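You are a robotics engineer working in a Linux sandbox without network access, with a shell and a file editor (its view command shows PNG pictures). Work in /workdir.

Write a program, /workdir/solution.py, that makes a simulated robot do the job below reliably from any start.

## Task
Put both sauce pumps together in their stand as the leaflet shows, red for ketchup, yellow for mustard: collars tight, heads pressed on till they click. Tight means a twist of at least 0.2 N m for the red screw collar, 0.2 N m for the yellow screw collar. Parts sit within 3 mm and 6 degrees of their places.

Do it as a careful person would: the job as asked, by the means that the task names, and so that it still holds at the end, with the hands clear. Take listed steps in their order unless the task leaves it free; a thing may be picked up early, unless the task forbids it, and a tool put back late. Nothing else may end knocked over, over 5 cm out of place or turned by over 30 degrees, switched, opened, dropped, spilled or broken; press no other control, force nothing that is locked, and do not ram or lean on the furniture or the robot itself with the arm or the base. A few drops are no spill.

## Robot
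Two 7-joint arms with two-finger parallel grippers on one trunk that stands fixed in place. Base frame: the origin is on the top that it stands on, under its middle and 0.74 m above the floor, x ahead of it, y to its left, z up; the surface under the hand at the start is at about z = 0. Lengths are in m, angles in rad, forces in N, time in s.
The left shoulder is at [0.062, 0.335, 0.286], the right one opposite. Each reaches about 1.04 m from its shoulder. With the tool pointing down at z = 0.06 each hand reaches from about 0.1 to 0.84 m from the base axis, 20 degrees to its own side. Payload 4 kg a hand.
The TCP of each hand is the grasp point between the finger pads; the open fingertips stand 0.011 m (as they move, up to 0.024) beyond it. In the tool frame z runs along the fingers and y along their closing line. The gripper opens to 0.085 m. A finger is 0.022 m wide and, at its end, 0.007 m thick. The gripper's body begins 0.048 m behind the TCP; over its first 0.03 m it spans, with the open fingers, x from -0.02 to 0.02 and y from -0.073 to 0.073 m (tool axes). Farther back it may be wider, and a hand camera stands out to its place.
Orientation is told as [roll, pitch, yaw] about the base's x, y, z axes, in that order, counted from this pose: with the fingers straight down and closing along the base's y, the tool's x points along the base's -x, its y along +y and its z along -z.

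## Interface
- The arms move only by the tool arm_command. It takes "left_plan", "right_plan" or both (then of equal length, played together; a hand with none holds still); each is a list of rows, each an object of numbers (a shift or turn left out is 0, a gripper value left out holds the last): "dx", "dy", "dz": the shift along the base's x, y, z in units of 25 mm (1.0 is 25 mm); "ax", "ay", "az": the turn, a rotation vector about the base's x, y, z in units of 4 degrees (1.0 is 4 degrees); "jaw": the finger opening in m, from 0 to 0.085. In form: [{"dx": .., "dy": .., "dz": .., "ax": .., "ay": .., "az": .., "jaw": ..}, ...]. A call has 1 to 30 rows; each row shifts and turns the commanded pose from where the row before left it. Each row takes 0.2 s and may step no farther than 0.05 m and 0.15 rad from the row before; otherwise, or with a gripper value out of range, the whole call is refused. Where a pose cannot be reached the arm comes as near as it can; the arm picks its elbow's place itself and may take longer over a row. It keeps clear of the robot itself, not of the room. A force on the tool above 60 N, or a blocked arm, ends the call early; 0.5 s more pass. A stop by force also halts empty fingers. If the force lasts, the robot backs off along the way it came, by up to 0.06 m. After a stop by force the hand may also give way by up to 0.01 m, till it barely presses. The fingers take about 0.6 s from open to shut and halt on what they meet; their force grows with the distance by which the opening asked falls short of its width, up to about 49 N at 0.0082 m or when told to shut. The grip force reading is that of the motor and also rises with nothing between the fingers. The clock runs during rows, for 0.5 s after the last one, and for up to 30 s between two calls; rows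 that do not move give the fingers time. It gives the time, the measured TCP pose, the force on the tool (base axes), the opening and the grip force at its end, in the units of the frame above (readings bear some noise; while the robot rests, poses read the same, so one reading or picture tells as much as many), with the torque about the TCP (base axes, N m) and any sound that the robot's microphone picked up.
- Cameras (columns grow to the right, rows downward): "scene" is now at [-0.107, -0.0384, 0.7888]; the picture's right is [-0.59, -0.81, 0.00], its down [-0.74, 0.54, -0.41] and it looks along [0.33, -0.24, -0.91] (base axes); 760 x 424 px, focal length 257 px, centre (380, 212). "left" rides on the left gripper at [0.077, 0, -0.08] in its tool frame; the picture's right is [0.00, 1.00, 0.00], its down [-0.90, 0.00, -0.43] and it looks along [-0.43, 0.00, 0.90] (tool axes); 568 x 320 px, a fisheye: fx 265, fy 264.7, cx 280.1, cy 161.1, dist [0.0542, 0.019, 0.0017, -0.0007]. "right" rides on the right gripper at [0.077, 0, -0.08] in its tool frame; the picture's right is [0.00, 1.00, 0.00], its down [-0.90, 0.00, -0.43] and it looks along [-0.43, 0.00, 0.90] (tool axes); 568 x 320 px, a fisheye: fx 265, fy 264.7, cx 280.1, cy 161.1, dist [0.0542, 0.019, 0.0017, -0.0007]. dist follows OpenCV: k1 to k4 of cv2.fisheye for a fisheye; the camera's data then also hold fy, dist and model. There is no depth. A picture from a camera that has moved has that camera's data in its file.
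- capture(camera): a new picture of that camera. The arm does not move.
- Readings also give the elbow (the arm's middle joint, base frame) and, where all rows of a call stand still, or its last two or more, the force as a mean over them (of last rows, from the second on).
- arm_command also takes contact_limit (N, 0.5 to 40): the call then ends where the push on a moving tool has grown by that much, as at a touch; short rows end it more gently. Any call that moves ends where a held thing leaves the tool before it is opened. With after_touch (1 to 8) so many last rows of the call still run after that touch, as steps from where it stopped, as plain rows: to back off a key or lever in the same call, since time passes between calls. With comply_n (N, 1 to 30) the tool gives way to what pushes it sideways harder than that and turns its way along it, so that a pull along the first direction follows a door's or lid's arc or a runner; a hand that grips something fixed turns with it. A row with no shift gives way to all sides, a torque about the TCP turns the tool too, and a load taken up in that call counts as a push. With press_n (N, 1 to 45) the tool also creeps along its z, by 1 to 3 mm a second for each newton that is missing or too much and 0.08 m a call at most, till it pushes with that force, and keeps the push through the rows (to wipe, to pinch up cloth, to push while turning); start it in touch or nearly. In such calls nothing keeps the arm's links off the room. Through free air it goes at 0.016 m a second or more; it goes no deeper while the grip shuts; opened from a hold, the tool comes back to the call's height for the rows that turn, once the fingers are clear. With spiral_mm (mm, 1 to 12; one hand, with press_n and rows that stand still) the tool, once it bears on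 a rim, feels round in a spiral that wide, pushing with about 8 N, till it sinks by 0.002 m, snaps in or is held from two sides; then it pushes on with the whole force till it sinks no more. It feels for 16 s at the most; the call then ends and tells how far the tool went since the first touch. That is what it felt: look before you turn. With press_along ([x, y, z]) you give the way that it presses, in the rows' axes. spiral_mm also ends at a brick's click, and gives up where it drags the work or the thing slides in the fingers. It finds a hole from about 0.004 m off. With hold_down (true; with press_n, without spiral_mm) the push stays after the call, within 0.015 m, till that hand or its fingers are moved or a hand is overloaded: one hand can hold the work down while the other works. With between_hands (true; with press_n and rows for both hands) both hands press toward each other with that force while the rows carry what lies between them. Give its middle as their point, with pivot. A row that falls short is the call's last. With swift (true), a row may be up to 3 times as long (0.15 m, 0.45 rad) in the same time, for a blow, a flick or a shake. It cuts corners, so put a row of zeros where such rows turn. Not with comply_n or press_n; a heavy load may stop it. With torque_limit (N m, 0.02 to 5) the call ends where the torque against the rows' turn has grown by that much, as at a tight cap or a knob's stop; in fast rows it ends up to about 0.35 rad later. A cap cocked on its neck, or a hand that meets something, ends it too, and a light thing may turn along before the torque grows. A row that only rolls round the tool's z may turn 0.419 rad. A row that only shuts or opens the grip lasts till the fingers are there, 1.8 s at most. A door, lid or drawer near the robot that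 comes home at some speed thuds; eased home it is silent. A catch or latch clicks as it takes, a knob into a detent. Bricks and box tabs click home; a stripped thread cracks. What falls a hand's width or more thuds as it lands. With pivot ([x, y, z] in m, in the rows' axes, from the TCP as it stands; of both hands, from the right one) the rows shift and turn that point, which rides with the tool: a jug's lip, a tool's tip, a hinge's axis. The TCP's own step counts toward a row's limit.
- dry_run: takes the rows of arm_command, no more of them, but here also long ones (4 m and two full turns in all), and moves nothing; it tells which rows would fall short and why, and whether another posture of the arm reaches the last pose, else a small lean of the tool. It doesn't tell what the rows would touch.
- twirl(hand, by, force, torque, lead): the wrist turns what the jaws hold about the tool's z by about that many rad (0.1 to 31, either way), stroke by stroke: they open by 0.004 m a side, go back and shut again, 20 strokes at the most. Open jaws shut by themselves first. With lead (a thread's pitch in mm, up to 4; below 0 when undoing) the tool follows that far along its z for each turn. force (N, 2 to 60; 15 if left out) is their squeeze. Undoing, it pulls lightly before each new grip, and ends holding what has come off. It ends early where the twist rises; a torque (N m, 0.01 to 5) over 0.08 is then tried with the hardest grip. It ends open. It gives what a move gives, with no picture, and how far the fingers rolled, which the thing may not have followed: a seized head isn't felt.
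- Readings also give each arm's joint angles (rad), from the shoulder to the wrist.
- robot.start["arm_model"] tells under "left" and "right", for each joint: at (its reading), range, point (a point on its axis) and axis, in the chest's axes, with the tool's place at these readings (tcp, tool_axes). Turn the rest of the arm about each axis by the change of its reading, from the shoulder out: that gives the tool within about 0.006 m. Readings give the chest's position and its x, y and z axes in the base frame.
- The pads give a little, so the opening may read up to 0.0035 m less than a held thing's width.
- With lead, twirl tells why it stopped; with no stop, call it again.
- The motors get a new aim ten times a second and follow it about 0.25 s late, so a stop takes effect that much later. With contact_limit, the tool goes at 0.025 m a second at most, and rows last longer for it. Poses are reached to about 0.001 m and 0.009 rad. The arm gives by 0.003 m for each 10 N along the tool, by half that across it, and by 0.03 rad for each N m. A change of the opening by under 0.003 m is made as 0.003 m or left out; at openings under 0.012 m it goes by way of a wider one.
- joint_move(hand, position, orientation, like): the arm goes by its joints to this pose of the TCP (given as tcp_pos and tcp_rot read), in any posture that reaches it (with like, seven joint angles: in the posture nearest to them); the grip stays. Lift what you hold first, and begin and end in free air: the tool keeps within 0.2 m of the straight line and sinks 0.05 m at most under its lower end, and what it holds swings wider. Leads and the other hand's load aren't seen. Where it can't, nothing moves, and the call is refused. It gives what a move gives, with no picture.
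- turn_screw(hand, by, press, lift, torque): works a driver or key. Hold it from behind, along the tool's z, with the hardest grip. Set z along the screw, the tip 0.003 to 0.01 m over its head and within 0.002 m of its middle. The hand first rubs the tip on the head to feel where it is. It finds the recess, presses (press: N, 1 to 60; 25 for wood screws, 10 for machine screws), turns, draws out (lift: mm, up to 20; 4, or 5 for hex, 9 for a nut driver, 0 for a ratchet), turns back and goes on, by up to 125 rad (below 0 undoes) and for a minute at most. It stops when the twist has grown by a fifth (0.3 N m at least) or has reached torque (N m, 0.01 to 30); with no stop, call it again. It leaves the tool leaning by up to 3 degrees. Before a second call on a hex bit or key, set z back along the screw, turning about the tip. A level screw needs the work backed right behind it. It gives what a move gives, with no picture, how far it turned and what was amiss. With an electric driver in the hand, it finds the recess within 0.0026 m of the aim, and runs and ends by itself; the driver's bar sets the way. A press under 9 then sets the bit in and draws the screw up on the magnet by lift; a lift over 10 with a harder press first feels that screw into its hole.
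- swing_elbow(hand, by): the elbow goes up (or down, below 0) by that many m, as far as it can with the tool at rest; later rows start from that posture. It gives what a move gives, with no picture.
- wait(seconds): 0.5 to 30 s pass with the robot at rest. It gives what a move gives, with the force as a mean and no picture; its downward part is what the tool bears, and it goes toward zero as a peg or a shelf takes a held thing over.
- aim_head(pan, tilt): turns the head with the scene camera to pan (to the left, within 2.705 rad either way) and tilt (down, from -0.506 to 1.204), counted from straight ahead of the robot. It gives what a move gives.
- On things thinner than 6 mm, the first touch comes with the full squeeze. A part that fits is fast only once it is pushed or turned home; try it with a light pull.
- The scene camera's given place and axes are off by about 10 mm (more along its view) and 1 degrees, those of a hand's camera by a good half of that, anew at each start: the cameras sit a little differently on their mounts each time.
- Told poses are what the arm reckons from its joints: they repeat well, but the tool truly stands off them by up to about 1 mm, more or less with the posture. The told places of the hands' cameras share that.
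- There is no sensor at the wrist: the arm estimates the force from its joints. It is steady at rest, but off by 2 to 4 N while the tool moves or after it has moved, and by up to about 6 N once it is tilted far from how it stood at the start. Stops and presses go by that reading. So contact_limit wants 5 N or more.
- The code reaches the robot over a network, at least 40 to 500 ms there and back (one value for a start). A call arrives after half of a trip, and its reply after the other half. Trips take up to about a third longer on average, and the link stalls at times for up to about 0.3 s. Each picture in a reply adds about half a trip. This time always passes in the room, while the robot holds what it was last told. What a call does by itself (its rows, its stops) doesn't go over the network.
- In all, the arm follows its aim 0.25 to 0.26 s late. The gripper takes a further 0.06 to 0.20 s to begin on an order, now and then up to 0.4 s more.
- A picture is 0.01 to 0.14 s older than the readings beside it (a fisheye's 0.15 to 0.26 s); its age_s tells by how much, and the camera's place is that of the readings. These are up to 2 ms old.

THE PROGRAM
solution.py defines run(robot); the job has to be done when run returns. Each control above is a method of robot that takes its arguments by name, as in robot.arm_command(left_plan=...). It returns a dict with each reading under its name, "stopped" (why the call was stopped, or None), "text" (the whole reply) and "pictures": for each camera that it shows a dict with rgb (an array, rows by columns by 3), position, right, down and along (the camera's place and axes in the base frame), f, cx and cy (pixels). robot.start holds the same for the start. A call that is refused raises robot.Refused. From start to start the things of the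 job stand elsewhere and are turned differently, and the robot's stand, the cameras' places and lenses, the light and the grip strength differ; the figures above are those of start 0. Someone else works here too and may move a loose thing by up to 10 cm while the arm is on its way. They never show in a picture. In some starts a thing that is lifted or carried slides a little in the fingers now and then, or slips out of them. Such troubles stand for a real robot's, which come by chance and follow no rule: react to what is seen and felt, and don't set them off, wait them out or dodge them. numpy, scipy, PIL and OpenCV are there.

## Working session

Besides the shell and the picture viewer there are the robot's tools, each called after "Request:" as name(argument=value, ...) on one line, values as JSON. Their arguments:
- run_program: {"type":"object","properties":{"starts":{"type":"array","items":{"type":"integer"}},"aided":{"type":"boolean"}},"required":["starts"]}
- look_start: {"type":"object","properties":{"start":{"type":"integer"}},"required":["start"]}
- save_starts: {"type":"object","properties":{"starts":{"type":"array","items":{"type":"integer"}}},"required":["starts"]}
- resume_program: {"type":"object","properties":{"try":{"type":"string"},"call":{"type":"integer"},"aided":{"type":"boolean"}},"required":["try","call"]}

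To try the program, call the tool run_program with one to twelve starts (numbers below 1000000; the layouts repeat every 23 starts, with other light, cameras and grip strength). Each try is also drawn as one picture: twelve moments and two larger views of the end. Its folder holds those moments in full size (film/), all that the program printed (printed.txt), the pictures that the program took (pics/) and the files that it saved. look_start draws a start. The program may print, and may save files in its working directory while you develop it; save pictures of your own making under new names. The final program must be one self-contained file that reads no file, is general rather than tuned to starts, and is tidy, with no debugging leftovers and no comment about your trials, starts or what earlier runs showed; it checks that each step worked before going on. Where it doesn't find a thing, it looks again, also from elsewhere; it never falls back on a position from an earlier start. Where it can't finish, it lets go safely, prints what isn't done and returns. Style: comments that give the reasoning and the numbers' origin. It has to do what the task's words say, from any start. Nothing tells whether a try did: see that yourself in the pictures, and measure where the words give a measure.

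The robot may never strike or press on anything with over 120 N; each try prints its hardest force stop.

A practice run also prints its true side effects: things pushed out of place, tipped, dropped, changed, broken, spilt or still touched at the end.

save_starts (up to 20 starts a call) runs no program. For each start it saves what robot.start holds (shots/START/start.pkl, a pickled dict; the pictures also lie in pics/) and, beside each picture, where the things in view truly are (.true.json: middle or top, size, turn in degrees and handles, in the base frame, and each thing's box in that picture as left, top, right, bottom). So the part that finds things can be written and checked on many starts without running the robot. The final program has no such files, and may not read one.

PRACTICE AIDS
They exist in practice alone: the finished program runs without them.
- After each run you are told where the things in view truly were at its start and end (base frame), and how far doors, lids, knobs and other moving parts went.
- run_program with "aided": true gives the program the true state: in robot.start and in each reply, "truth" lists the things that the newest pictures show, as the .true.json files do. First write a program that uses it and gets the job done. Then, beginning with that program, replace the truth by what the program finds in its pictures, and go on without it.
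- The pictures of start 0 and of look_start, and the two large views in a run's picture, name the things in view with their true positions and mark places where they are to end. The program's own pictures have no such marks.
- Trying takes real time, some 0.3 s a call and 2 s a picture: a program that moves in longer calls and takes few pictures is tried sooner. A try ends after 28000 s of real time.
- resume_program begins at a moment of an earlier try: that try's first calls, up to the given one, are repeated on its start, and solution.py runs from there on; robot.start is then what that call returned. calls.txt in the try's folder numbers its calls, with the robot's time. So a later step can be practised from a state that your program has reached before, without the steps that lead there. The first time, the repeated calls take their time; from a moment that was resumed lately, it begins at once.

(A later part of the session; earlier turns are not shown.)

```bash
cd /workdir && cat src/55_find.py
```

```text
# ---------------------------------------------------------------- finding things

GRID = 0.0025  # about one and a half pixels of a survey picture
TILE = 4  # the lens is worked out once for so many cells each way


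def unexplained(view, known):
    """A copy of a view in which the edges and colours of things already known are masked, like the robot."""
    mask = cv2.erode(view.free, np.ones((5, 5)), borderValue=0)
    for thing in filter(view.faces, known):
        for piece in [thing, *thing.marks]:
            for pixel in visible_edges(piece, view, ())[1].round().astype(int).tolist():
                cv2.circle(mask, pixel, 3, 0, -1)
            if piece.colour in SAUCES or piece.kind in (LEAFLET, MAST.kind):
                for solid in piece.kind.solids:
                    points = piece.pose(solid.skin(0.02))
                    pixels = view.project(points[view.pose.local(points)[:, 2] > 0]).astype(np.int32)
                    if len(pixels):
                        cv2.fillConvexPoly(mask, cv2.convexHull(pixels), 0)
    view = copy.copy(view)
    view.free = mask
    return view


def balance(camera, views):
    """Find the colour cast. The steel counter is grey; the floor and the paper are warmer, the boards few."""
    points = np.mgrid[0.1:0.7:0.01, -0.4:0.4:0.01, 0:1].reshape(3, -1).T
    pixels = [(view, view.project(points)) for view in views if view.camera is camera]
    rgb = np.vstack([sample(view.smooth, at[view.shows(at)]) for view, at in pixels])
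    logs = np.log(rgb[(rgb.min(1) > 60) & (rgb.max(1) < 245) & has_colour(rgb, None)])
    logs -= logs.mean(1, keepdims=True)
    cool = np.argsort(logs[:, 2] - logs[:, 0])[int(0.55 * len(logs)):int(0.8 * len(logs))]
    camera.gains = camera.gains * np.exp(-np.median(logs[cool], axis=0))


class Chart:
    """What several views say about level planes over a patch of the counter.

    A rim shows at the same place in all views only on the plane at its own height, so clutter at other
    heights (the floor, the leaflet's drawings) fades in the mean.
    """

    def __init__(self, views, low, high, known=(), blur=0.002):
        self.views, self.layers = [unexplained(view, known) for view in views], {}
        self.low, self.blur = np.array(low[:2]), blur
        self.shape = tuple(TILE * np.ceil((high[:2] - self.low) / GRID / TILE).astype(int)[::-1])

    def _sight(self, view, level):
        """The part of the grid that a view sees steeply enough, its pixels, and how far each counts."""
        height = view.pose.p[2] - level * MM
        corners = (view.pose.p[:2] - self.low + 1.6 * abs(height) * np.array([[-1], [1]])) / GRID / TILE
        (x0, y0), (x1, y1) = corners.clip([[0], [1]], np.array(self.shape[::-1]) // TILE - [[1], [0]]).astype(int)
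        x1, y1 = max(x1, x0 + 1), max(y1, y0 + 1)
        cells = TILE * np.dstack(np.meshgrid(np.arange(x0, x1), np.arange(y0, y1))) + (TILE - 1) / 2
        points = np.insert(self.low + GRID * cells, 2, level * MM, axis=2)
        steep = height / np.linalg.norm(points - view.pose.p, axis=2)
        coarse = np.dstack([view.project(points), (5 * (steep - 0.55)).clip(0, 1)]).astype(np.float32)
        fine = cv2.resize(coarse, None, fx=TILE, fy=TILE)
        pixels = np.ascontiguousarray(fine[..., :2])
        weight = fine[..., 2] * cv2.remap(view.free, pixels, None, cv2.INTER_LINEAR)
        return np.s_[TILE * y0:TILE * y1, TILE * x0:TILE * x1], pixels, weight

    def layer(self, what, level):
        """The share of views with a colour at each place. "edges" gives their direction, as cos and sin of twice it."""
        if (what, level) not in self.layers:
            total, seen = np.zeros((2, *self.shape), np.float32), np.full(self.shape, 0.3, np.float32)
            for view in self.views:
                part, pixels, weight = self._sight(view, level)
                if what == "edges":
                    grey = cv2.remap(view.grey, pixels, None, cv2.INTER_LINEAR)
                    gx, gy = (cv2.Sobel(grey, -1, *order, scale=1 / 8) for order in ((1, 0), (0, 1)))
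                    gain = weight / (gx * gx + gy * gy + 6 ** 2)  # a step of 12 grey levels counts half
                    values = gain * (gx * gx - gy * gy), gain * 2 * gx * gy
                else:
                    values = [weight * cv2.remap(view.coloured(what), pixels, None, cv2.INTER_LINEAR)]
                for plane, value in zip(total, values):
                    plane[part] += value
                seen[part] += weight
            self.layers[what, level] = [cv2.GaussianBlur(plane / seen, (0, 0), self.blur / GRID)
                                        for plane in total[:1 + (what == "edges")]]
        return self.layers[what, level]

    def score(self, probes, yaw):
        """How well a shape, given by points on its rims, fits at each place in this yaw."""
        total, R = np.zeros(self.shape, np.float32), turn(yaw * EZ)
        for colour, point, normal in probes:
            (x, y, z), (nx, ny, _) = R @ point, R @ normal
            level = 4 * round(z / 0.004)
            if colour is None:
                terms = zip(self.layer("edges", level), (0, 0), (nx * nx - ny * ny, 2 * nx * ny))
            else:  # the colour is to be there inside the rim, and gone outside it
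                side = 0.001 + 1.2 * self.blur
                terms = zip([self.layer(colour, level)[0]] * 2, (-side, side), (1, -1))
            for layer, side, weight in terms:
                i, j = round((y + side * ny) / GRID), round((x + side * nx) / GRID)
                into, out_of = (np.s_[max(-s * i, 0):self.shape[0] - max(s * i, 0),
                                      max(-s * j, 0):self.shape[1] - max(s * j, 0)] for s in (1, -1))
                cv2.scaleAdd(layer[out_of], weight / len(probes), total[into], total[into])
        return total

    def guesses(self, thing, rest, count):
        """The best places for a thing in one of its rest poses."""
        kind, probes = thing.kind, rim_probes(thing.at(rest))
        repeats = 1 if rest.lies else kind.symmetry
        yaws = np.arange(0, 2 * np.pi / repeats, 2.5 * self.blur / min(kind.radius, 0.08)) if repeats else [0.0]
        best, best_yaw = np.zeros((2, *self.shape), np.float32)
        for yaw in yaws:
            score = self.score(probes, yaw)
            if rest.lies:  # a long edge, such as the counter's, suits a lying thing all along its length
                length = (turn(yaw * EZ) @ rest.axis * kind.height / GRID)[1::-1].astype(int)
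                score -= sum(np.roll(score, way * length, (0, 1)) for way in (-1, 1)).clip(0) / 2
            best_yaw[score > best], best = yaw, np.maximum(best, score)
        peaks = (best == ndimage.maximum_filter(best, int(kind.radius / GRID))) & (best > 0.35 * best.max())
        cells = np.argwhere(peaks)[np.argsort(-best[peaks])[:count]]
        return [thing.at(Pose.flat(*self.low + GRID * np.array([j, i]), 0, best_yaw[i, j]) @ rest) for i, j in cells]


def rim_probes(thing, most=60):
    """Level edges as seen from straight above: (colour, point, outward normal)."""
    probes, eye = [], thing.middle + 10 * EZ + [0.01, 0.003, 0]
    for piece in thing.marks if thing.kind is LEAFLET else [thing]:
        found = [solid.edges(piece.pose.local(eye), 0.004) for solid in piece.kind.solids]
        points, tangents, normals, _ = map(np.concatenate, zip(*found))
        points, tangents, normals = piece.pose(points), tangents @ piece.pose.R.T, normals @ piece.pose.R.T
        normals = unit(normals * [1, 1, 0])
        keep = (np.abs(tangents[:, 2]) < 0.9) & (piece.crossed(points + 1e-4 * normals, eye) < 0.0004)
        if piece.colour in CHROMA:  # only the outline shows in a mask of the colour
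            beside = points + 0.003 * normals
            keep &= (piece.crossed(beside, beside - 0.03 * EZ) == 0) & (piece.crossed(beside, eye) == 0)
        probes += [(piece.colour, point, normal) for point, normal in zip(points[keep], normals[keep])]
    return [probes[i] for i in np.unique(np.linspace(0, len(probes) - 1, most).round().astype(int))]


def ground(points, known):
    """The height of the plate or board under each point, or of the counter."""
    height = np.zeros(len(points))
    for thing in known:
        if thing.kind in (STAND, *BOARDS):
            plate = thing.kind.solids[0]
            height[plate.distance(thing.pose.local(points) * [1, 1, 0]) <= 0] = plate.z1
    return height


def tees(known):
    return [Pose(board.pose(spot * MM)) for board, spot in on_boards(TEE, known)]


def overlap(thing, known):
    """How deep a thing would stick in the others; below 0, the gap to the nearest."""
    near = [other for other in known
            if np.linalg.norm(other.middle - thing.middle) < other.kind.radius + thing.kind.radius]
    return -min([min(a.distance(b.skin).min(), a.distance(b.pose(b.kind.core)).min() - 0.005)
                 for other in near for a, b in ((thing, other), (other, thing))], default=0.05)


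def has_room(thing, known):
    """Whether a thing can be there at all. A collar's open skirt may hang over a plate's corner."""
    plates = [other for other in known if other.kind in (STAND, *BOARDS)]
    if any(other.kind is thing.kind and np.linalg.norm(other.middle - thing.middle) < thing.kind.solids[0].a
           for other in known):
        return False
    return overlap(thing, plates) < 0.008 and overlap(thing, [other for other in known if other not in plates]) < 0.004


def settled(thing, known):
    """The thing in its nearest rest pose, on what lies under it."""
    up = thing.pose.R[2]
    if thing.kind.symmetry:
        ups = [pose.R[2] for rest in thing.kind.rests for pose in equivalents(rest, thing.kind)]
    else:
        ups = [np.sin(rest.tilt) * unit(up * [1, 1, 0]) + np.cos(rest.tilt) * EZ for rest in thing.kind.rests]
    up = max(ups, key=up.dot)
    pose = thing.pose.turned(turn_vector(turn_onto(thing.pose.R @ up, EZ)), thing.middle)
    skin = pose(thing.kind.skin)
    for tee in tees(known) if thing.kind is BALL else ():
        if np.linalg.norm((tee.p - pose.p)[:2]) < 0.007:
            return thing.at(pose.shifted((tee.p[2] - pose.p[2]) * EZ))
    return thing.at(pose.shifted(-(skin[:, 2] - ground(skin, known)).min() * EZ))


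def leans(thing, known):
    far, angle = thing.pose.apart(settled(thing, known).pose)
    return far > 0.005 or angle > 3 * DEG


def mouth_shown(jar, views, known):
    """Above 0 if the pictures bear out which end of a lying jar is open, below 0 if it is the other one.

    The light comes from above and reaches the mouth's lower lip, while a closed end darkens toward the counter.
    """
    inside = JAR.solids[0].hole
    side, up = sorted((inside.a * EX, inside.b * EY), key=lambda way: abs(jar.pose.R[2] @ unit(way)))
    spots = np.multiply.outer([-0.55, 0.55], up * np.sign(jar.pose.R[2] @ up))[:, None]
    spots, total = spots + np.outer(np.linspace(-0.6, 0.6, 7), side), 0.0
    for view, (end, way) in itertools.product(views, ((JAR.height, 1), (0, -1))):
        points = jar.pose(spots + end * EZ)
        pixels = view.project(points)
        shown = np.all([view.shows(pixels), *(thing.crossed(points, view.pose.p) == 0 for thing in known)], (0, 1))
        if shown.sum() >= 3 and way * jar.pose.axis @ unit(view.pose.p - jar.pose(end * EZ)) > 0.2:
            lower, upper = np.log(sample(view.grey, pixels)[:, shown] + 10)
            total += way * np.clip(np.median(lower - upper) + 0.12, -0.3, 0.3)  # closed, it is under -0.2; open, over 0
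    return total


def measure(thing, views, known, reaches=(5, 4, 3, 2, 1.5)):
    """Fit a loose thing. It is taken to rest flat, unless the pictures clearly show it leaning on something.

    Returns the thing as fitted, the share of its edges that are borne out, and their number.
    """
    views = [view for view in views if view.faces(thing)]

    def fitted(pose, slack):
        trial = thing.at(pose)
        fit([([trial], slack)], views, known, reaches)
        return trial, *support(trial, views, known)

    options = [fitted(settled(thing, known).pose, spread(5, 0.1, 0.1, 8))]
    flat, share, _ = options[0]
    if thing.kind is BARREL and flat.pose.lies and share > 0.3:  # only its few end edges place it lengthwise
        options += [fitted(flat.pose.shifted(way * flat.pose.axis), spread(5, 0.1, 0.1, 8)) for way in (-0.005, 0.005)]
    best = max(options, key=lambda option: option[1])
    if overlap(thing, known) > -0.012 or leans(thing, known):
        free, share, n = fitted(thing.pose.shifted(best[0].middle - flat.middle), spread(5, 2, 8, 8))
        if leans(free, known) and share > best[1] + (0.02 if overlap(free, known) > -0.004 else 0.2):
            best = free, share, n
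    if thing.kind is JAR and best[0].pose.lies and mouth_shown(best[0], views, known) < -0.05:
        reverse = best[0].at(best[0].pose @ Pose(JAR.height * EZ, TOOL_DOWN))
        return reverse, *support(reverse, views, known)
    return best


def variants(guess, known):
    """A chart tells neither the ends of a long thing apart, nor whether a tall one leans on a bay's rim."""
    guess = settled(guess, known)
    yield guess
    if guess.kind in BOARDS:
        mirrored = Thing(BOARDS[guess.kind is BOARDS[0]], guess.pose, guess.colour)
        yield mirrored
        yield mirrored.at(guess.pose.turned(np.pi * EZ))
    if guess.kind is JAR and abs(guess.pose.R[2, 0]) > 0.8:  # its broad side is nearly square
        yield from (guess.at(guess.pose.turned(angle * DEG * EZ, guess.middle)) for angle in (90, 180, 270))
    elif guess.kind in (STAND, *BOARDS) or guess.pose.lies and guess.kind is not SPRING:
        yield guess.at(guess.pose.turned(np.pi * EZ, guess.middle))
        if guess.kind is BARREL:  # it may be its body alone that suits the chart
            yield guess.at(guess.pose.turned(np.pi * EZ, guess.pose(0.08 * EZ)))
    elif guess.kind in (BARREL, PLUNGER) and overlap(guess, [thing for thing in known if thing.kind is STAND]) > -0.01:
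        for heading in np.arange(6) * 60 * DEG:
            yield guess.at(guess.pose.turned(turn(heading * EZ) @ EX * 18 * DEG, guess.pose(guess.kind.height * EZ)))


def fallen(thing):
    """The ways in which a broad thing may lie, flat or with one side on another, and look much the same from above."""
    for flat in variants(thing, []):
        yield flat
        top = flat.middle * [1, 1, 0] + flat.skin[:, 2].max() * EZ
        for heading, angle in itertools.product(range(0, 360, 60), (9, 20)):
            tipped = flat.at(flat.pose.turned(turn(heading * DEG * EZ) @ EX * angle * DEG, top))
            yield flat.at(tipped.pose.shifted((0.001 - tipped.skin[:, 2].min()) * EZ))


def identify(chart, wanted, known, count=1, likely=()):
    """Things like the wanted one that aren't known yet, the best first, as (support, thing).

    At the `likely` poses a faint sign of it is enough.
    """
    rests = wanted.kind.rests
    if wanted.kind in (BARREL, JAR):  # on a plate; a colour shows at any height, but edges only at their own
        rests = rests + [rest.shifted(0.009 * EZ) for rest in rests]
    guesses = [(guess, 0) for rest in rests for guess in chart.guesses(wanted, rest, count + 2)]

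    def rated(thing, bonus=0.0):
        thing, share, n = measure(thing, chart.views, known)
        return share * n / (n + 10) + bonus, thing

    options = [rated(thing, bonus) for guess, bonus in guesses + [(wanted.at(pose), 0.25) for pose in likely]
               for thing in variants(guess, known) if overlap(thing, known) < 0.009]
    if wanted.kind in (JAR, LID):  # one that lies flat is borne out by over 0.6
        tried = [thing for share, thing in options if share > 0.6]
        for share, thing in sorted(options, key=lambda option: -option[0]):
            if share > 0.2 and len(tried) < 3 and all(np.linalg.norm(thing.middle - other.middle) > 0.03 for other in tried):
                tried.append(thing)
                options += map(rated, fallen(thing))
    found = []
    for share, thing in sorted(options, key=lambda option: -option[0]):
        if has_room(thing, [*known, *(other for _, other in found)]):
            found.append((share, thing))
    return found


def shows_in_bore(kind, barrel, view):
    """Whether a picture taken straight down a barrel's bore shows a ball in it, or a spring."""
    def rings(radii, z):
        circle = turn(np.outer(np.arange(36) * 10 * DEG, EZ)) @ EX
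        return sample(view.grey, view.project(barrel.pose((np.multiply.outer(radii, circle) + z * EZ) * MM)))

    if kind is BALL:  # it is some 4 times as bright as the floor round it; the empty seat is darker than that floor
        return np.median(rings([1, 2, 3], 75)) > 1.5 * np.median(rings([7.5], 68))
    profiles = rings(np.arange(5, 11, 0.25), 108)  # the top coil is a bright ridge; a bare wall only brightens outward
    troughs = np.maximum(np.minimum.accumulate(profiles), np.minimum.accumulate(profiles[::-1])[::-1])
    return (profiles - troughs).max(0).mean() > 6
```

```bash
cd /workdir && cat src/60_hand.py
```

```text
# ---------------------------------------------------------------- moving

TRAVEL_ROOM = 0.02  # kept round the arm and its load on free moves
BLIND_HEIGHT = 0.28  # the leaflet's easel, the tallest thing on the counter, is 0.265 m high


class Trouble(Exception):
    """Something didn't go as planned; the caller looks again and tries anew."""


def row(start, end):
    """The row of arm_command that leads from one pose to another."""
    step = np.r_[(end.p - start.p) / 0.025, turn_vector(end.R @ start.R.T) / (4 * DEG)]
    return dict(zip(("dx", "dy", "dz", "ax", "ay", "az"), step.tolist()))


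class Cell:
    """The robot and what it knows of its surroundings."""

    def __init__(self, robot):
        self.robot, self.readings, self.heard = robot, robot.start, ""
        self.things = []
        self.floor = BLIND_HEIGHT  # nothing goes lower till the counter has been surveyed
        self.hands = [Hand(self, name) for name in HANDS]
        self.setbacks, self.rng = 0, np.random.default_rng(0)

    def waver(self, n):
        """Random costs that grow with the setbacks in a step, so that what has failed is tried another way."""
        return self.rng.uniform(0, min(3 * self.setbacks, 12), n)

    def call(self, name, **arguments):
        try:
            reply = getattr(self.robot, name)(**arguments)
        except self.robot.Refused as refusal:
            raise Trouble(f"{name} was refused: {refusal}") from None
        if "left_tcp_pos" in reply:
            self.readings = reply
        self.heard += str(reply.get("heard", ""))
        return reply

    def photograph(self, camera):
        self.call("wait", seconds=0.6)  # the arm settles, and a fisheye's picture is up to 0.26 s old
        bulk = []
        for hand in self.hands:
            bulk += [placed(gripper(hand.gap), hand.pose),
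                     hand.arm.link_balls(hand.joints)[0, :None if hand.camera is not camera else -4],
                     [[*hand.arm.shoulder[:2], z, 0.048] for z in np.arange(0.04, 0.3, 0.03)]]
        return View(self.call("capture", camera=camera.name)["pictures"][camera.name], camera, np.vstack(bulk))


class Hand:
    """One arm with its gripper and camera."""

    def __init__(self, cell, name):
        self.cell, self.name, self.arm = cell, name, Arm(cell.readings, name)
        self.camera = Camera(name)
        self.aim = self.pose  # rows count from the commanded pose, which is not told
        self.load, self.hold, self.width = None, None, 0.0  # the thing in the fingers, its pose in the tool frame
        self.parked = False
        self.base = Thing(Kind("base", [cylinder(96, 0, 340)]), Pose(self.arm.shoulder * [1, 1, 0]))

    # ---- readings

    def read(self, key):
        return np.array(self.cell.readings[f"{self.name}_{key}"])

    @property
    def pose(self):
        return Pose(self.read("tcp_pos"), Rotation.from_euler("xyz", self.read("tcp_rot")).as_matrix() @ TOOL_DOWN)

    @property
    def joints(self):
        return self.read("joint angles")

    @property
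    def gap(self):
        return float(self.read("finger_gap").clip(0, OPEN))

    @property
    def other(self):
        return self.cell.hands[self.cell.hands[0] is self]

    def remoteness(self, point):
        """How ill this hand suits for looking at a point, in metres; an arm that is out already is nearer."""
        return np.linalg.norm(self.arm.shoulder - point) + 0.15 * self.parked

    def look(self):
        return self.cell.photograph(self.camera)

    # ---- room

    def bulk(self, q):
        """The arm in this posture as an obstacle for the other one."""
        p, _, joints, _ = self.arm.forward(q)
        knots = np.vstack([joints[0, [1, 3, 5]], p]) / MM
        return Thing(Kind("arm", [rod(width, a - 30 * unit(b - a), b + 30 * unit(b - a))
                                  for width, a, b in zip((140, 130, 220), knots, knots[1:])]))

    def obstacles(self):
        return [MAST, self.other.base, self.other.bulk(self.other.joints), *self.cell.things]

    def tool_balls(self):
        """The gripper and its load as spheres in the tool frame."""
        return np.vstack([gripper(self.gap), *([self.load.at(self.hold).balls] if self.load else [])])

    @property
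    def sag(self):
        """How far the gripper or its load reaches below the TCP."""
        return -(self.tool_balls() @ np.r_[self.pose.R[2], -1]).min()

    def room(self, q, balls, obstacles, floor=None):
        """For each posture the room round the links and round these spheres, which ride with the tool."""
        p, R, joints, _ = self.arm.forward(q)
        links, tool = self.arm.link_balls(q)[:, 3:], carried(balls, p, R)
        floor = self.cell.floor if floor is None else floor
        room = clearance(np.hstack([links[:, 9:], tool]), [self.base, *obstacles], floor)
        room = np.minimum(room, clearance(links[:, :9], obstacles))
        shoulder, upper_arm = joints[:, 1:2], joints[:, 3:4] - joints[:, 1:2]
        offset = tool[..., :3] - shoulder
        share = ((offset * upper_arm).sum(-1) / (upper_arm ** 2).sum(-1)).clip(0, 1)
        to_upper_arm = np.linalg.norm(offset - share[..., None] * upper_arm, axis=-1) - tool[..., 3] - 0.07
        return np.minimum(room, to_upper_arm.min(1))

    # ---- free moves, by the joints

    def route(self, goal):
        """Postures that lead to the goal along clear straight lines in joint space: direct, or by a detour."""
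        start, balls, obstacles = self.joints, self.tool_balls(), self.obstacles()
        ends = np.array([start, goal])
        ends_p, ends_room = self.arm.forward(ends)[0], self.room(ends, balls, obstacles)

        def clear(a, b):
            path = np.linspace(a, b, int(np.abs(b - a).max() / 0.03) + 2)
            # An end that is tight itself asks for less, but the room has to grow away from it.
            away = np.linalg.norm(self.arm.forward(path)[0][:, None] - ends_p, axis=2)
            needed = np.minimum((ends_room - 0.003 + 0.1 * away).min(1), TRAVEL_ROOM)
            return (self.room(path, balls, obstacles) >= needed).all()

        def shifted(q, by):
            pose = self.arm.pose(q)
            return self.arm.solve(pose.p[None] + by, pose.R[None], q[None], 6)[0][0]

        def detours():
            yield []
            for away in (*np.outer((0.05, 0.1, 0.18, 0.28), EZ), (0.12, 0, 0.1), (0.25, 0, 0.1)):
                a, b = shifted(start, away), shifted(goal, away)
                yield from ([a], [b], [shifted((start + goal) / 2, away)], [a, b])
            # Two trees of clear ways grow from the ends till they meet.
            rng, trees = self.cell.rng, ([[start]], [[goal]])
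            for k in range(5000):
                mine, theirs = trees[k % 2], trees[1 - k % 2]
                aim = start + rng.random() * (goal - start) + rng.normal(0, rng.uniform(0.3, 1), 7)
                aim = aim.clip(self.arm.low, self.arm.high)
                way = min(mine, key=lambda way: np.linalg.norm(way[-1] - aim))
                q = way[-1] + (aim - way[-1]) * min(1, rng.uniform(0.1, 0.7) / np.abs(aim - way[-1]).max())
                if clear(way[-1], q):
                    mine.append(way + [q])
                    rest = min(theirs, key=lambda way: np.linalg.norm(way[-1] - q))
                    if clear(q, rest[-1]):
                        yield (way + [q] + rest[::-1])[::-1 if k % 2 else 1][1:-1]

        for vias in detours():
            knots = [start, *vias, goal]
            if all(clear(a, b) for a, b in zip(knots, knots[1:])):
                for k in range(len(knots) - 2, 0, -1):
                    if clear(knots[k - 1], knots[k + 1]):
                        del knots[k]
                return [q for a, b in zip(knots, knots[1:]) for q in self._legs(a, b)]
        raise Trouble(f"no clear way for the {self.name} arm")

    def _legs(self, a, b):
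        """Split a line till joint_move has no reason to leave it: it wants 0.2 m of bow and 0.05 m of sag at most."""
        p = self.arm.forward(np.linspace(a, b, 11))[0]
        bow = np.linalg.norm(p - np.linspace(p[0], p[-1], 11), axis=1).max()
        if bow < 0.14 and p[:, 2].min() > p[[0, -1], 2].min() - 0.03:
            return [b]
        return self._legs(a, (a + b) / 2) + self._legs((a + b) / 2, b)

    def travel(self, goal, pose=None):
        """Go to a posture; `pose` is the exact pose that it stands for."""
        legs, splits = self.route(goal), 0
        self.parked = False
        while legs:
            aim = pose if pose is not None and len(legs) == 1 else self.arm.pose(legs[0])
            try:
                reply = self.cell.call("joint_move", hand=self.name, position=aim.p.tolist(), like=legs[0].tolist(),
                                       orientation=roll_pitch_yaw(aim.R @ TOOL_DOWN))
            except Trouble:  # the robot finds no way of its own for so long a leg
                if splits == 3:
                    self.cell.setbacks += 1
                    raise
                legs, splits = [(self.joints + legs[0]) / 2, *legs], splits + 1
                continue
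            self.aim = self.pose if reply["stopped"] else aim
            self.check_load()
            if reply["stopped"]:
                raise Trouble(f"the {self.name} arm was stopped: {reply['stopped']}")
            del legs[0]

    def best_of(self, poses, extra_costs):
        """Of these poses the one that is cheapest to reach with room round it, as (posture, pose)."""
        extra_costs = extra_costs + self.cell.waver(len(poses))
        spanned = [i for i, pose in enumerate(poses) if self.arm.spans(pose)]
        options = [(cost + extra_costs[i], i, q)
                   for i, found in zip(spanned, self.arm.postures([poses[i] for i in spanned], self.joints, 6))
                   for cost, q in found]
        balls, obstacles = self.tool_balls(), self.obstacles()
        for _, i, q in sorted(options, key=lambda option: option[0]):
            if self.room(q[None], balls, obstacles)[0] >= TRAVEL_ROOM:
                return q, poses[i]
        raise Trouble(f"the {self.name} arm reaches none of the poses")

    def parking(self):
        """A posture high up and turned out to the arm's own side, with the elbow back, out of the other arm's way."""
        if self.parked:
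            return self.joints
        heading = np.sign(self.arm.shoulder[1]) * 55 * DEG
        spot = self.arm.shoulder + turn(heading * EZ) @ [0.42, 0, 0.16]
        poses = [Pose(spot, turn(heading * EZ) @ turn(-lean * EY) @ turn(yaw * EZ) @ TOOL_DOWN)
                 for lean in (0, 30 * DEG) for yaw in np.arange(8) * 45 * DEG]
        costs, postures = map(np.array, zip(*itertools.chain(*self.arm.postures(poses, self.joints, 6))))
        elbows = self.arm.forward(postures)[2][:, 3]
        return postures[np.argmin(costs + 20 * elbows[:, 0])]

    def park(self):
        if not self.parked:
            self.travel(self.parking())
            self.parked = True

    # ---- straight moves and the fingers

    def rows(self, rows, **guard):
        reply = self.cell.call("arm_command", **{f"{self.name}_plan": rows}, **guard)
        self.check_load()
        return reply

    def dropped(self):
        return self.gap < max(self.width - 0.004, self.width / 2)

    def check_load(self):
        if self.load and self.dropped():
            raise Trouble(f"the {self.load} slipped out of the fingers")

    def glide(self, pose, speed=0.1, jaw=None, **guard):
        """A straight move. Returns whether it got to its end; a stop that no guard asked for is trouble."""
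        start = self.aim
        far, angle = start.apart(pose)
        n = min(int(max(far / (0.2 * speed), angle / 0.1)) + 1, 30)  # a row lasts 0.2 s
        rows = [row(start, start.towards(pose, 1 / n))] * n
        self.aim = pose
        stopped = self.rows(rows + ([] if jaw is None else [{"jaw": float(jaw)}]), **guard)["stopped"]
        if stopped:  # a touch leaves the command on the line, as far along as the tool got; other stops, at the tool
            share = (self.pose.p - start.p) @ (pose.p - start.p) / max(far, MM) ** 2
            self.aim = start.towards(pose, share) if "row's line" in stopped else self.pose
            if not guard:
                raise Trouble(f"the {self.name} arm was stopped: {stopped}")
        return not stopped

    def push(self, force, rows=({},) * 3, **feeling):
        """Creep straight down till the tool pushes with this force; keep it up through the rows, unless stopped."""
        for k in range(0, len(rows), 30):
            if self.rows(list(rows[k:k + 30]), press_n=force, press_along=[0, 0, -1], **feeling)["stopped"]:
                break
        self.aim = self.pose

    def line_up(self, point, play=0.0):
        """Sideways, till the tool is within `play` of the upright line through a point."""
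        way = (point - self.pose.p) * [1, 1, 0]
        if np.linalg.norm(way) > play + 0.0006:
            self.glide(self.aim.shifted(way - play * unit(way)), 0.01)

    def settle(self, pose):
        """Go to a pose and make up for what the arm falls short by: its aims lie on a 1 mm grid, and its joints stick.

        Later moves count from where the tool then is, so they keep the correction.
        """
        self.glide(pose, 0.03)
        far, angle = pose.apart(self.pose)
        if far > 0.003 or angle > 1.5 * DEG:  # a stop has left the command elsewhere than reckoned
            self.aim = self.pose
            self.glide(pose, 0.03)
        for _ in range(2):
            error = pose.p - self.pose.p
            if np.hypot(*error[:2]) > 0.0006:
                self.glide(self.aim.shifted(0.8 * error * [1, 1, 0]))
        self.aim = Pose(self.pose.p, self.aim.R)

    def jaw(self, gap):
        if gap == 0 or abs(gap - self.gap) > 0.002:
            self.rows([{"jaw": float(min(gap, OPEN))}])


def camera_pose(target, direction, distance, roll=0.0):
    """The tool pose whose camera looks at the target along `direction`. At roll 0 it rides on the far side."""
    level = unit(direction * [1, 1, 0])
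    down = turn(roll * direction) @ unit(np.cross(direction, np.cross(-level - EZ, direction)))
    return Pose(target - distance * direction, np.transpose([np.cross(down, direction), down, direction])) \
        @ CAMERA.inverse()


def slant(heading, off_vertical):
    """A direction that points down, leaning toward a heading."""
    return turn(heading * EZ) @ [np.sin(off_vertical), 0, -np.cos(off_vertical)]
```

```bash
cd /workdir && cat src/65_plan.py
```

```text
# ---------------------------------------------------------------- grips, places, and the choice among them

FINGER_ROOM = 0.0014  # the least room round a finger; the ball's tee leaves little more
TAKING = ((0.020, 0), (0.009, 4))  # how much wider than a part the fingers come down, and what that costs
LETTING_GO = 0.009
HANDS_APART = 0.007  # the least room between the two grippers on one part
MEETING = (0.45, -0.05, 0.42), (0.7, 0.05, 0.45)  # the corners of the space where they meet, clear above all things
WAITING = 0.16  # how far back along itself a tool is clear of the other arm's bulk
DRAGGING = 0.07  # the widest opening with which both fingertips stay on a jar's side, whichever way they are turned
WOBBLE = 0.01  # a dragged jar turns with the fingertips only while it slides too, so it is led in circles of this radius
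BLOCKER_COST = 100  # costs are about seconds, and clearing a thing away takes a minute and has its risks


class Grip:
    """The tool's pose in a part's frame, and the width between the pads. A `proven` one holds the part already."""

    def __init__(self, tool, width, cost=0.0, proven=False):
        self.tool, self.width, self.cost, self.proven = tool, width, cost, proven


def side_grips(kind, width, band, heights, headings=(0,), spots=(0,), cost=0, upended=False):
    """The ways to close the pads on the band of a part between two heights; in mm and degrees.

    The tool leans about its closing line; `heights` are those of the pads' lowest corner, `spots` lie along y.
    """
    part = Thing(kind, Pose(kind.height * EZ, TOOL_DOWN) if upended else Pose())
    line = np.outer(np.arange(band[0] + 0.5, band[1]), EZ)
    links = gripper(width * MM)[gripper(width * MM)[:, 2] < fingertip(width * MM) - 0.055]  # they mustn't touch first
    for lean, (k, height), beyond in itertools.product(range(-90, 91, 15), enumerate(heights), (7, 4, 0, -3)):
        tips = Pose((-np.sign(lean) * beyond, 0, height + 11 * abs(np.sin(lean * DEG))), turn(lean * DEG * EY) @ TOOL_DOWN)
        across, _, behind = tips.local(line).T
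        touch = ((np.abs(across) < 9) & (behind < -2) & (behind > -35)).sum()  # a pad is 22 by 37 mm
        if touch < min(len(line), 3) or beyond and not lean:
            continue
        price = cost + 1.5 * k + 0.12 * abs(lean) + 0.0018 * lean ** 2 + 0.05 * abs(beyond)
        price += 6 * max(1 - touch / min(len(line), 12), 0)
        tcp = Pose(tips.p * MM - fingertip(width * MM) * tips.axis, tips.R)
        for heading, spot in itertools.product(headings, spots):
            tool = Pose.flat(0, spot * MM, 0, heading * DEG) @ tcp
            opened, shut = (placed(balls, tool) for balls in (gripper((width + 6) * MM), links))
            if clearance(opened, [part], -1) > FINGER_ROOM and clearance(shut, [part], -1) > 0.004:
                yield Grip(part.pose.inverse() @ tool, width * MM, price + 0.1 * abs(spot))


@functools.cache
def grips(kind):
    """All grips on a kind of part, the best first. The widths are what the fingers read."""
    ways = {JAR: [dict(width=58, band=(60, 100), heights=(70, 82), headings=(90,), spots=(0, -25, 25)),
                  dict(width=2.5, band=(80, 100), heights=(85,), spots=(-53.8, 53.8), cost=12),  # by an end wall
                  dict(width=58, band=(60, 100), heights=(76,), headings=(90,), upended=True)],
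            LID: [dict(width=35.6, band=(10, 25), heights=(12,), headings=range(0, 180, 15)),
                  dict(width=58, band=(15, 19), heights=(10,), headings=(90,), spots=(0, -25, 25), upended=True)],
            BARREL: [dict(width=33.5, band=(110, 113), heights=(104, 98))],
            BALL: [dict(width=12, band=(3, 9), heights=(1, 2))],
            SPRING: [dict(width=17.6, band=(0, 40), heights=(28, 22))],
            PLUNGER: [dict(width=10.5, band=(11, 66), heights=(45, 35, 28, 13)),
                      dict(width=10.5, band=(0, 55), heights=(30, 22), upended=True)],
            COLLAR: [dict(width=44.5, band=(0, 18), heights=(5, 9)),
                     dict(width=18.5, band=(18, 24), heights=(19.3,), cost=12),  # by its boss, in a bay
                     dict(width=44.5, band=(6, 24), heights=(12,), upended=True)],
            HEAD: [dict(width=35.5, band=(25, 30), heights=(12, 18), headings=range(0, 360, 15)),
                   dict(width=27.8, band=(0, 14), heights=(-10,), headings=(0, 180)),  # below its spout, when it lies
                   dict(width=27.8, band=(5, 30), heights=(18,), headings=range(0, 360, 30), upended=True)]}
    return sorted((grip for way in ways[kind] for grip in side_grips(kind, **way)), key=lambda grip: grip.cost)


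def equivalents(pose, kind):
    """The poses in which a thing of this kind looks the same. A round one that lies has its y level in the first."""
    n, first = (kind.symmetry, 0) if kind.symmetry else (18, np.arctan2(pose.R[2, 1], pose.R[2, 0]))
    poses = [pose @ Pose(R=turn((first + 2 * np.pi * k / n) * EZ)) for k in range(n)]
    if kind is SPRING and pose.tilt > 45 * DEG:  # its ends are alike
        poses += [pose @ Pose(kind.height * EZ, TOOL_DOWN) for pose in poses]
    return poses


def takeovers(part, tool, width):
    """The grips with which a second hand can take a part over from this tool, and then stand it on its foot.

    Yields each with the second tool's pose relative to the first.
    """
    def swept(pose, width):
        balls = np.vstack([gripper(width), gripper(width + TAKING[0][0])])
        return np.vstack([placed(balls, pose.shifted(-back * pose.axis)) for back in (0, 0.02, 0.05)])

    first = swept(tool, width)
    for grip in (grip for grip in grips(part.kind) if grip.cost < 8 and grip.tool.axis[2] < -0.8):
        for other in (pose @ grip.tool for pose in equivalents(part.pose, part.kind)):
            second = swept(other, grip.width)
            if (cdist(first[:, :3], second[:, :3]) - first[:, 3:] - second[:, 3]).min() > HANDS_APART:
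                yield grip, tool.inverse() @ other


class Place:
    """Where a part goes: upright, `depth` below a point of its host, the mouth. In mm and degrees.

    A part's `skirt` passes the mouth before anything can touch. The part may be let go up to `drop` above its place,
    by a tool that leans by up to `lean`. A push fit is pressed home with `push`, in N. With `rest`, it lies down.
    """

    def __init__(self, host, mouth, depth, skirt=0, drop=0, lean=90, push=0, yaw=None, rest=Pose()):
        self.host, self.mouth, self.depth, self.skirt = host, np.multiply(mouth, MM), depth * MM, skirt * MM
        self.drop, self.lean, self.push, self.yaw, self.rest = drop * MM, lean * DEG, push, yaw, rest

    @property
    def pose(self):
        upright = Pose.flat(*self.host.pose.p, self.host.pose.yaw)
        return Pose.flat(*upright(self.mouth) - (self.depth + self.skirt) * EZ,
                         upright.yaw if self.yaw is None else self.yaw) @ self.rest

    @property
    def aside(self):
        """How far the mouth of a leaning host lies beside the place."""
        return (self.host.pose(self.mouth) - (self.pose @ self.rest.inverse()).p) * [1, 1, 0]

    def pose_near(self, pose, kind):
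        """Of the equivalent poses in this place, the one that is least turned from a given one."""
        twist = (self.pose.inverse() @ pose).yaw
        if kind.symmetry:
            twist = round(twist * kind.symmetry / (2 * np.pi)) * 2 * np.pi / kind.symmetry
        return self.pose @ Pose(R=turn(twist * EZ))


class Visit:
    """A way straight down to a tool pose and up again, to take a part or to leave it."""

    def __init__(self, part, grip, tool, opening, cost, place=None, drop=0.0):
        self.part, self.grip, self.tool, self.opening = part, grip, tool, opening
        self.cost, self.place, self.drop = cost, place, drop
        self.hand = self.top = self.posture = None
        self.blockers, self.seconds = [], 0.0
        # A finger gets into the mouth of a lying jar only along itself, from this far off.
        self.entry = -0.04 * tool.axis * (part.kind is JAR and grip.width < 0.01 and part.pose.lies)


class Planner:
    """Chooses hand and grip for one part. `loose` things may be cleared out of the way; all others stay."""

    def __init__(self, cell, part, loose, imagined=()):
        self.cell, self.part = cell, part
        self.loose = [thing for thing in loose if thing is not part]
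        self.fixed = [thing for thing in [*cell.things, *imagined] if thing is not part and thing not in loose]
        self.trunk = [MAST, *(hand.base for hand in cell.hands)]
        self.robot = {hand: [MAST, hand.other.base, hand.other.bulk(hand.other.parking())] for hand in cell.hands}

    def _crowding(self, tools, part, grip, opening):
        """For each tool pose, what it costs to have the fingers there, open and shut; infinite if they can't be."""
        p, R = np.array([tool.p for tool in tools]), np.array([tool.R for tool in tools])
        opened, shut = (carried(gripper(gap), p, R) for gap in (opening, grip.width))
        both = np.hstack([opened, shut])
        fixed = np.minimum(clearance(both, self.fixed, 0, 0.01), clearance(opened, [] if grip.proven else [part], 0, 0.01))
        arm = carried(np.vstack([gripper(opening), WRIST]), p, R)
        fixed = np.minimum(fixed, clearance(arm, self.trunk, -1, 0.012) - 0.007)
        loose = clearance(both, self.loose, -1, 0.012)
        beside = clearance(both, [thing for thing in self.fixed if thing.kind in (STAND, LEAFLET)], -1, 0.008)
        cost = 600 * (0.012 - loose.clip(0)) + 600 * (0.008 - beside) + BLOCKER_COST * (loose < 0.003)
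        return np.where(fixed > FINGER_ROOM, cost + self.cell.waver(len(tools)), np.inf)

    def _usable(self, pose, grip, lean):
        tools = [turned @ grip.tool for turned in equivalents(pose, self.part.kind)]
        return [tool for tool in tools if -tool.axis[2] > np.cos(lean + 5 * DEG)
                and any(hand.arm.spans(tool) for hand in self.cell.hands)]

    def takings(self, grip):
        """The ways to take the part with a grip, as far as the gripper alone decides."""
        tools, visits = self._usable(self.part.pose, grip, 75 * DEG), []
        for margin, price in TAKING if tools else ():
            opening = min(grip.width + margin, OPEN)
            visits += [Visit(self.part, grip, tool, opening, cost + price + 20 * (1 + tool.axis[2]))
                       for tool, cost in zip(tools, self._crowding(tools, self.part, grip, opening)) if cost < np.inf]
        return visits

    def leavings(self, grip, places):
        """Likewise to leave it, from the least height at which the fingers have room."""
        visits, opening = [], grip.width + LETTING_GO
        for place in places:
            tools, part = self._usable(place.pose, grip, place.lean), self.part.at(place.pose)
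            for drop in np.arange(0, place.drop + MM / 2, MM) if tools else ():
                raised = [tool.shifted(drop * EZ) for tool in tools]
                if place.drop and self._crowding(raised[:1], part, grip, opening)[0] == np.inf:
                    continue
                visits += [Visit(part, grip, tool, opening, cost, place, drop)
                           for tool, cost in zip(raised, self._crowding(raised, part, grip, opening)) if cost < np.inf]
                break
        return visits

    def _complete(self, hand, visit, posture):
        """The visit with the arm's way up from this posture, and what stands in that way; None if there is none."""
        grip, tool = visit.grip, visit.tool
        load = self.part.at(grip.tool.inverse()).balls
        fingers = np.vstack([gripper(visit.opening), gripper(grip.width)])
        rises = np.arange(0, 0.3, 0.01)
        p, R = tool.p + visit.entry + np.outer(rises, EZ), np.tile(tool.R, (len(rises), 1, 1))
        everything = carried(np.vstack([gripper(OPEN), fingers, load]), p, R)
        free = clearance(everything, self.fixed + self.loose, -1, 0.03) > TRAVEL_ROOM + 0.002
        free &= clearance(carried(fingers, p, R), [visit.part], 0, 0.03) > TRAVEL_ROOM
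        free &= rises > (visit.place.depth - visit.drop + 0.025 if visit.place else 0)
        for floor, price in ((self.cell.floor, 0), (0.06, 15)):  # at full stretch the arm can't go straight up so far
            high = free & (clearance(everything, [], floor) > TRAVEL_ROOM + 0.002)
            n = high.argmax() + 1
            path = hand.arm.follow(posture, [Pose(p[n - 1], tool.R)]) if high.any() else None
            if path is not None:
                break
        else:
            return None
        to_robot = hand.room(path, fingers, self.robot[hand], -1).min()
        if to_robot < 0.008:
            return None
        column = carried(fingers, p[:n], R[:n])
        beside_part = clearance(column[:, :len(fingers) // 2], [] if grip.proven else [visit.part]).min()
        if min(clearance(column, self.fixed).min(), beside_part) < FINGER_ROOM:
            return None
        links = hand.arm.link_balls(path)[:, 3:]
        if clearance(links, self.fixed).min() < 0.01:
            return None
        swept = np.hstack([column, carried(load, p[:n], R[:n])])[0 if visit.place else 1:]
        done = copy.copy(visit)
        done.hand, done.top, done.posture = hand, Pose(p[n - 1], tool.R), path[-1]
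        done.blockers = [thing for thing in self.loose if min(clearance(links, [thing], -1).min() - 0.007,
                                                              clearance(column, [thing], -1).min(),
                                                              clearance(swept, [thing], -1).min() + 0.002) < 0.003]
        done.cost = visit.cost % BLOCKER_COST + BLOCKER_COST * len(done.blockers)
        done.cost += price + 300 * max(0.04 - to_robot, 0)
        return done

    def best_visit(self, hand, visits, near, limit=np.inf):
        """The visit that is best for a hand that comes from the posture `near`."""
        visits = sorted((visit for visit in visits if visit.cost < limit and hand.arm.spans(visit.tool)),
                        key=lambda visit: visit.cost)[:36]
        found = hand.arm.postures([visit.tool for visit in visits], near, 8)
        options = [(visit.cost + seconds, seconds, visit, q) for visit, some in zip(visits, found) for seconds, q in some]
        best = None
        for total, seconds, visit, q in sorted(options, key=lambda option: option[0])[:25]:
            if best and total >= best.cost + best.seconds:
                break
            done = self._complete(hand, visit, q)
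            if done and (not best or done.cost + seconds < best.cost + best.seconds):
                best, done.seconds = done, seconds
        return best

    def can_take(self):
        return any(self.best_visit(hand, takings, hand.joints)
                   for grip in grips(self.part.kind) for takings in [self.takings(grip)] for hand in self.cell.hands)

    def transfer(self, places):
        """The best pair of visits that takes the part to one of the places; None if there is none."""
        options = [(grip.cost + min(visit.cost for visit in takings), grip, takings)
                   for grip in grips(self.part.kind)
                   if any(-grip.tool.axis[2] > np.cos(place.lean + DEG) for place in places)
                   for takings in [self.takings(grip)] if takings]
        best, best_total, limit = None, np.inf, np.inf
        for cost, grip, takings in sorted(options, key=lambda option: option[0]):
            if cost > limit:
                break
            leavings = self.leavings(grip, places)
            if cost + min((visit.cost for visit in leavings), default=np.inf) >= limit:
                continue
            for hand in self.cell.hands:
                take = self.best_visit(hand, takings, hand.joints, limit - grip.cost)
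                leave = take and self.best_visit(hand, leavings, take.posture, limit - grip.cost - take.cost)
                if leave:
                    cost = grip.cost + take.cost + leave.cost
                    total = cost + 0.5 * (take.seconds + leave.seconds + 8 * (not hand.other.parked))
                    if total < best_total:
                        best, best_total, limit = (take, leave), total, min(limit, cost + 2)
        return best

    def _slid(self, shift, angle=0.0):
        """The motion over the counter that turns the part about its middle, and shifts it."""
        return Pose().turned(angle * EZ, self.part.middle).shifted(shift)

    def _slides(self, on_counter):
        """The shifts, each followed by a turn, for which a lying part has room: (shift, angle, what is in the way)."""
        things = [*self.trunk, *self.fixed, *self.loose]
        now, flat, found = self.part.balls[None], settled(self.part, []).balls, []
        leeway = {thing: min(clearance(now, [thing], -1)[0] - 0.001, 0.004) for thing in things}  # it may touch some

        def struck(balls, motions, room=None):
            swept = np.array([placed(balls, motion) for motion in motions])
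            return {thing for thing in things if clearance(swept, [thing], -1).min() < (room or leeway[thing])}

        ways = turn(np.outer(np.arange(0, 360, 30) * DEG, EZ)) @ EX
        for shift in filter(on_counter, [0 * EX, *(far * way for far in (0.03, 0.06, 0.1, 0.16) for way in ways)]):
            along = struck(now[0], map(self._slid, np.linspace(0, shift, 12))) | struck(flat, [self._slid(shift)], 0.004)
            found += [(shift, 0, along)] * bool(shift.any())
            for way in (-DEG, DEG):
                swept = along
                for angle in range(30, 181, 30):
                    turns = [self._slid(shift, way * (angle - back)) for back in (0, 10, 20)]
                    swept = swept | struck(flat, turns, WOBBLE + 0.004)
                    found.append((shift, way * angle, swept))
        return sorted((slide for slide in found if slide[2] <= set(self.loose)),
                      key=lambda slide: 150 * np.linalg.norm(slide[0]) + 15 * abs(slide[1]) + BLOCKER_COST * len(slide[2]))

    def drag(self, on_counter):
        """How to drag a jar that lies on its broad side toward where a hand can take it, by pressing on its top.

        Returns a visit to its top and the tool's way from there; None if there is none.
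        """
        up = self.part.pose.R[:, 0] * np.sign(self.part.pose.R[2, 0])
        top, visits = Pose(self.part.middle + (JAR.solids[0].a + 0.006) * up, turn_onto(EZ, up)), []
        for lean, heading in itertools.product((0, 20, -20, 40, -40, 55, -55, 70), range(0, 360, 30)):
            tips = top @ Pose(R=turn(heading * DEG * EZ) @ turn(lean * DEG * EY) @ TOOL_DOWN)
            tool = tips @ Pose((0.011 * np.sign(lean), 0, -fingertip(DRAGGING)))  # on the tips' lower corners
            grip = Grip(self.part.pose.inverse() @ tool, DRAGGING)
            visit = Visit(self.part, grip, tool, DRAGGING, self._crowding([tool], self.part, grip, DRAGGING)[0])
            visits += filter(None, (self.best_visit(hand, [visit], hand.joints) for hand in self.cell.hands))
            if len(visits) > 30:
                break
        visits.sort(key=lambda visit: visit.cost + 0.5 * visit.seconds + 10 * visit.tool.axis[2])
        there, flat = copy.copy(self), settled(self.part, [])
        for shift, angle, blockers in self._slides(on_counter) if visits else ():
            there.part = flat.at(self._slid(shift, angle) @ flat.pose)
            for most in (30, 15) if there.can_take() else ():  # rows of 2 degrees; a wider turn takes several drags
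                motions = [self._slid(step) for step in np.linspace(0, shift, int(np.linalg.norm(shift) / 0.008) + 1)]
                motions += [self._slid(shift + WOBBLE * turn(36 * k * DEG * EZ) @ EX, np.sign(angle) * 2 * k * DEG)
                            for k in range(1, min(round(abs(angle) / DEG / 2), most) + 1)]
                for visit in visits:
                    hand, way = visit.hand, [motion @ visit.tool for motion in motions]
                    ends = [way[-1].shifted(visit.top.p - visit.tool.p)]
                    path = hand.arm.follow(visit.posture, way[::2] + ends) if all(map(hand.arm.spans, way)) else None
                    obstacles = [*self.robot[hand], *self.fixed, *(set(self.loose) - {*blockers, *visit.blockers})]
                    if path is not None and hand.room(path, gripper(DRAGGING), obstacles, 0).min() > 0.012:
                        visit.blockers += blockers
                        return visit, way
        return None

    def first_half(self):
        """The best visit that takes the part so that the other hand can take it over; None if there is none."""
        visits = [visit for grip in grips(self.part.kind) for takings in [self.takings(grip)]
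                  for visit in sorted(takings, key=lambda visit: visit.cost)[:4]]
        for visit in sorted(visits, key=lambda visit: visit.cost + 0.3 * visit.grip.cost):
            takes = [take for hand in self.cell.hands if (take := self.best_visit(hand, [visit], hand.joints))]
            if takes and any(takeovers(self.part, visit.tool, visit.grip.width)):
                return min(takes, key=lambda take: take.cost + take.seconds)
        return None

    def meeting(self, giver):
        """How the other hand takes the load over: its grip, its pose relative to the giver, and the two postures."""
        taker, side = giver.other, np.sign(giver.arm.shoulder[1])

        def faces(pose, way):
            return way * pose.axis[1] > 0.5 and pose.axis[2] < 0.1 and pose.axis[0] > -0.2

        def drawn_back(hand, q):
            return hand.arm.follow(q, [hand.arm.pose(q) @ Pose(-WAITING * EZ)])

        for grip, offset in itertools.islice(takeovers(self.part.at(giver.pose @ giver.hold), giver.pose, giver.gap), 6):
            turns = Rotation.from_quat(self.cell.rng.normal(size=(3000, 4))).as_matrix()
            poses = [Pose(self.cell.rng.uniform(*MEETING), R) for R in turns]
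            poses = [pose for pose in poses if faces(pose, -side) and faces(pose @ offset, side)][:50]
            found = zip(giver.arm.postures(poses, giver.joints, 6),
                        taker.arm.postures([pose @ offset for pose in poses], taker.joints, 6))
            pairs = sorted(((a[0], b[0]) for a, b in found if a and b), key=lambda pair: pair[0][0] + pair[1][0])
            for (_, q), (_, q_taker) in pairs:
                leaving, coming = drawn_back(giver, q), drawn_back(taker, q_taker)
                if leaving is not None and coming is not None and all(
                        hand.room(path[-1:], gripper(OPEN), [MAST, hand.other.bulk(other)])[0] > TRAVEL_ROOM
                        for hand, path, other in ((giver, leaving, q_taker), (taker, coming, q))):
                    return grip, offset, q, coming[-1]
        raise Trouble(f"the hands can't meet to pass the {self.part}")
```

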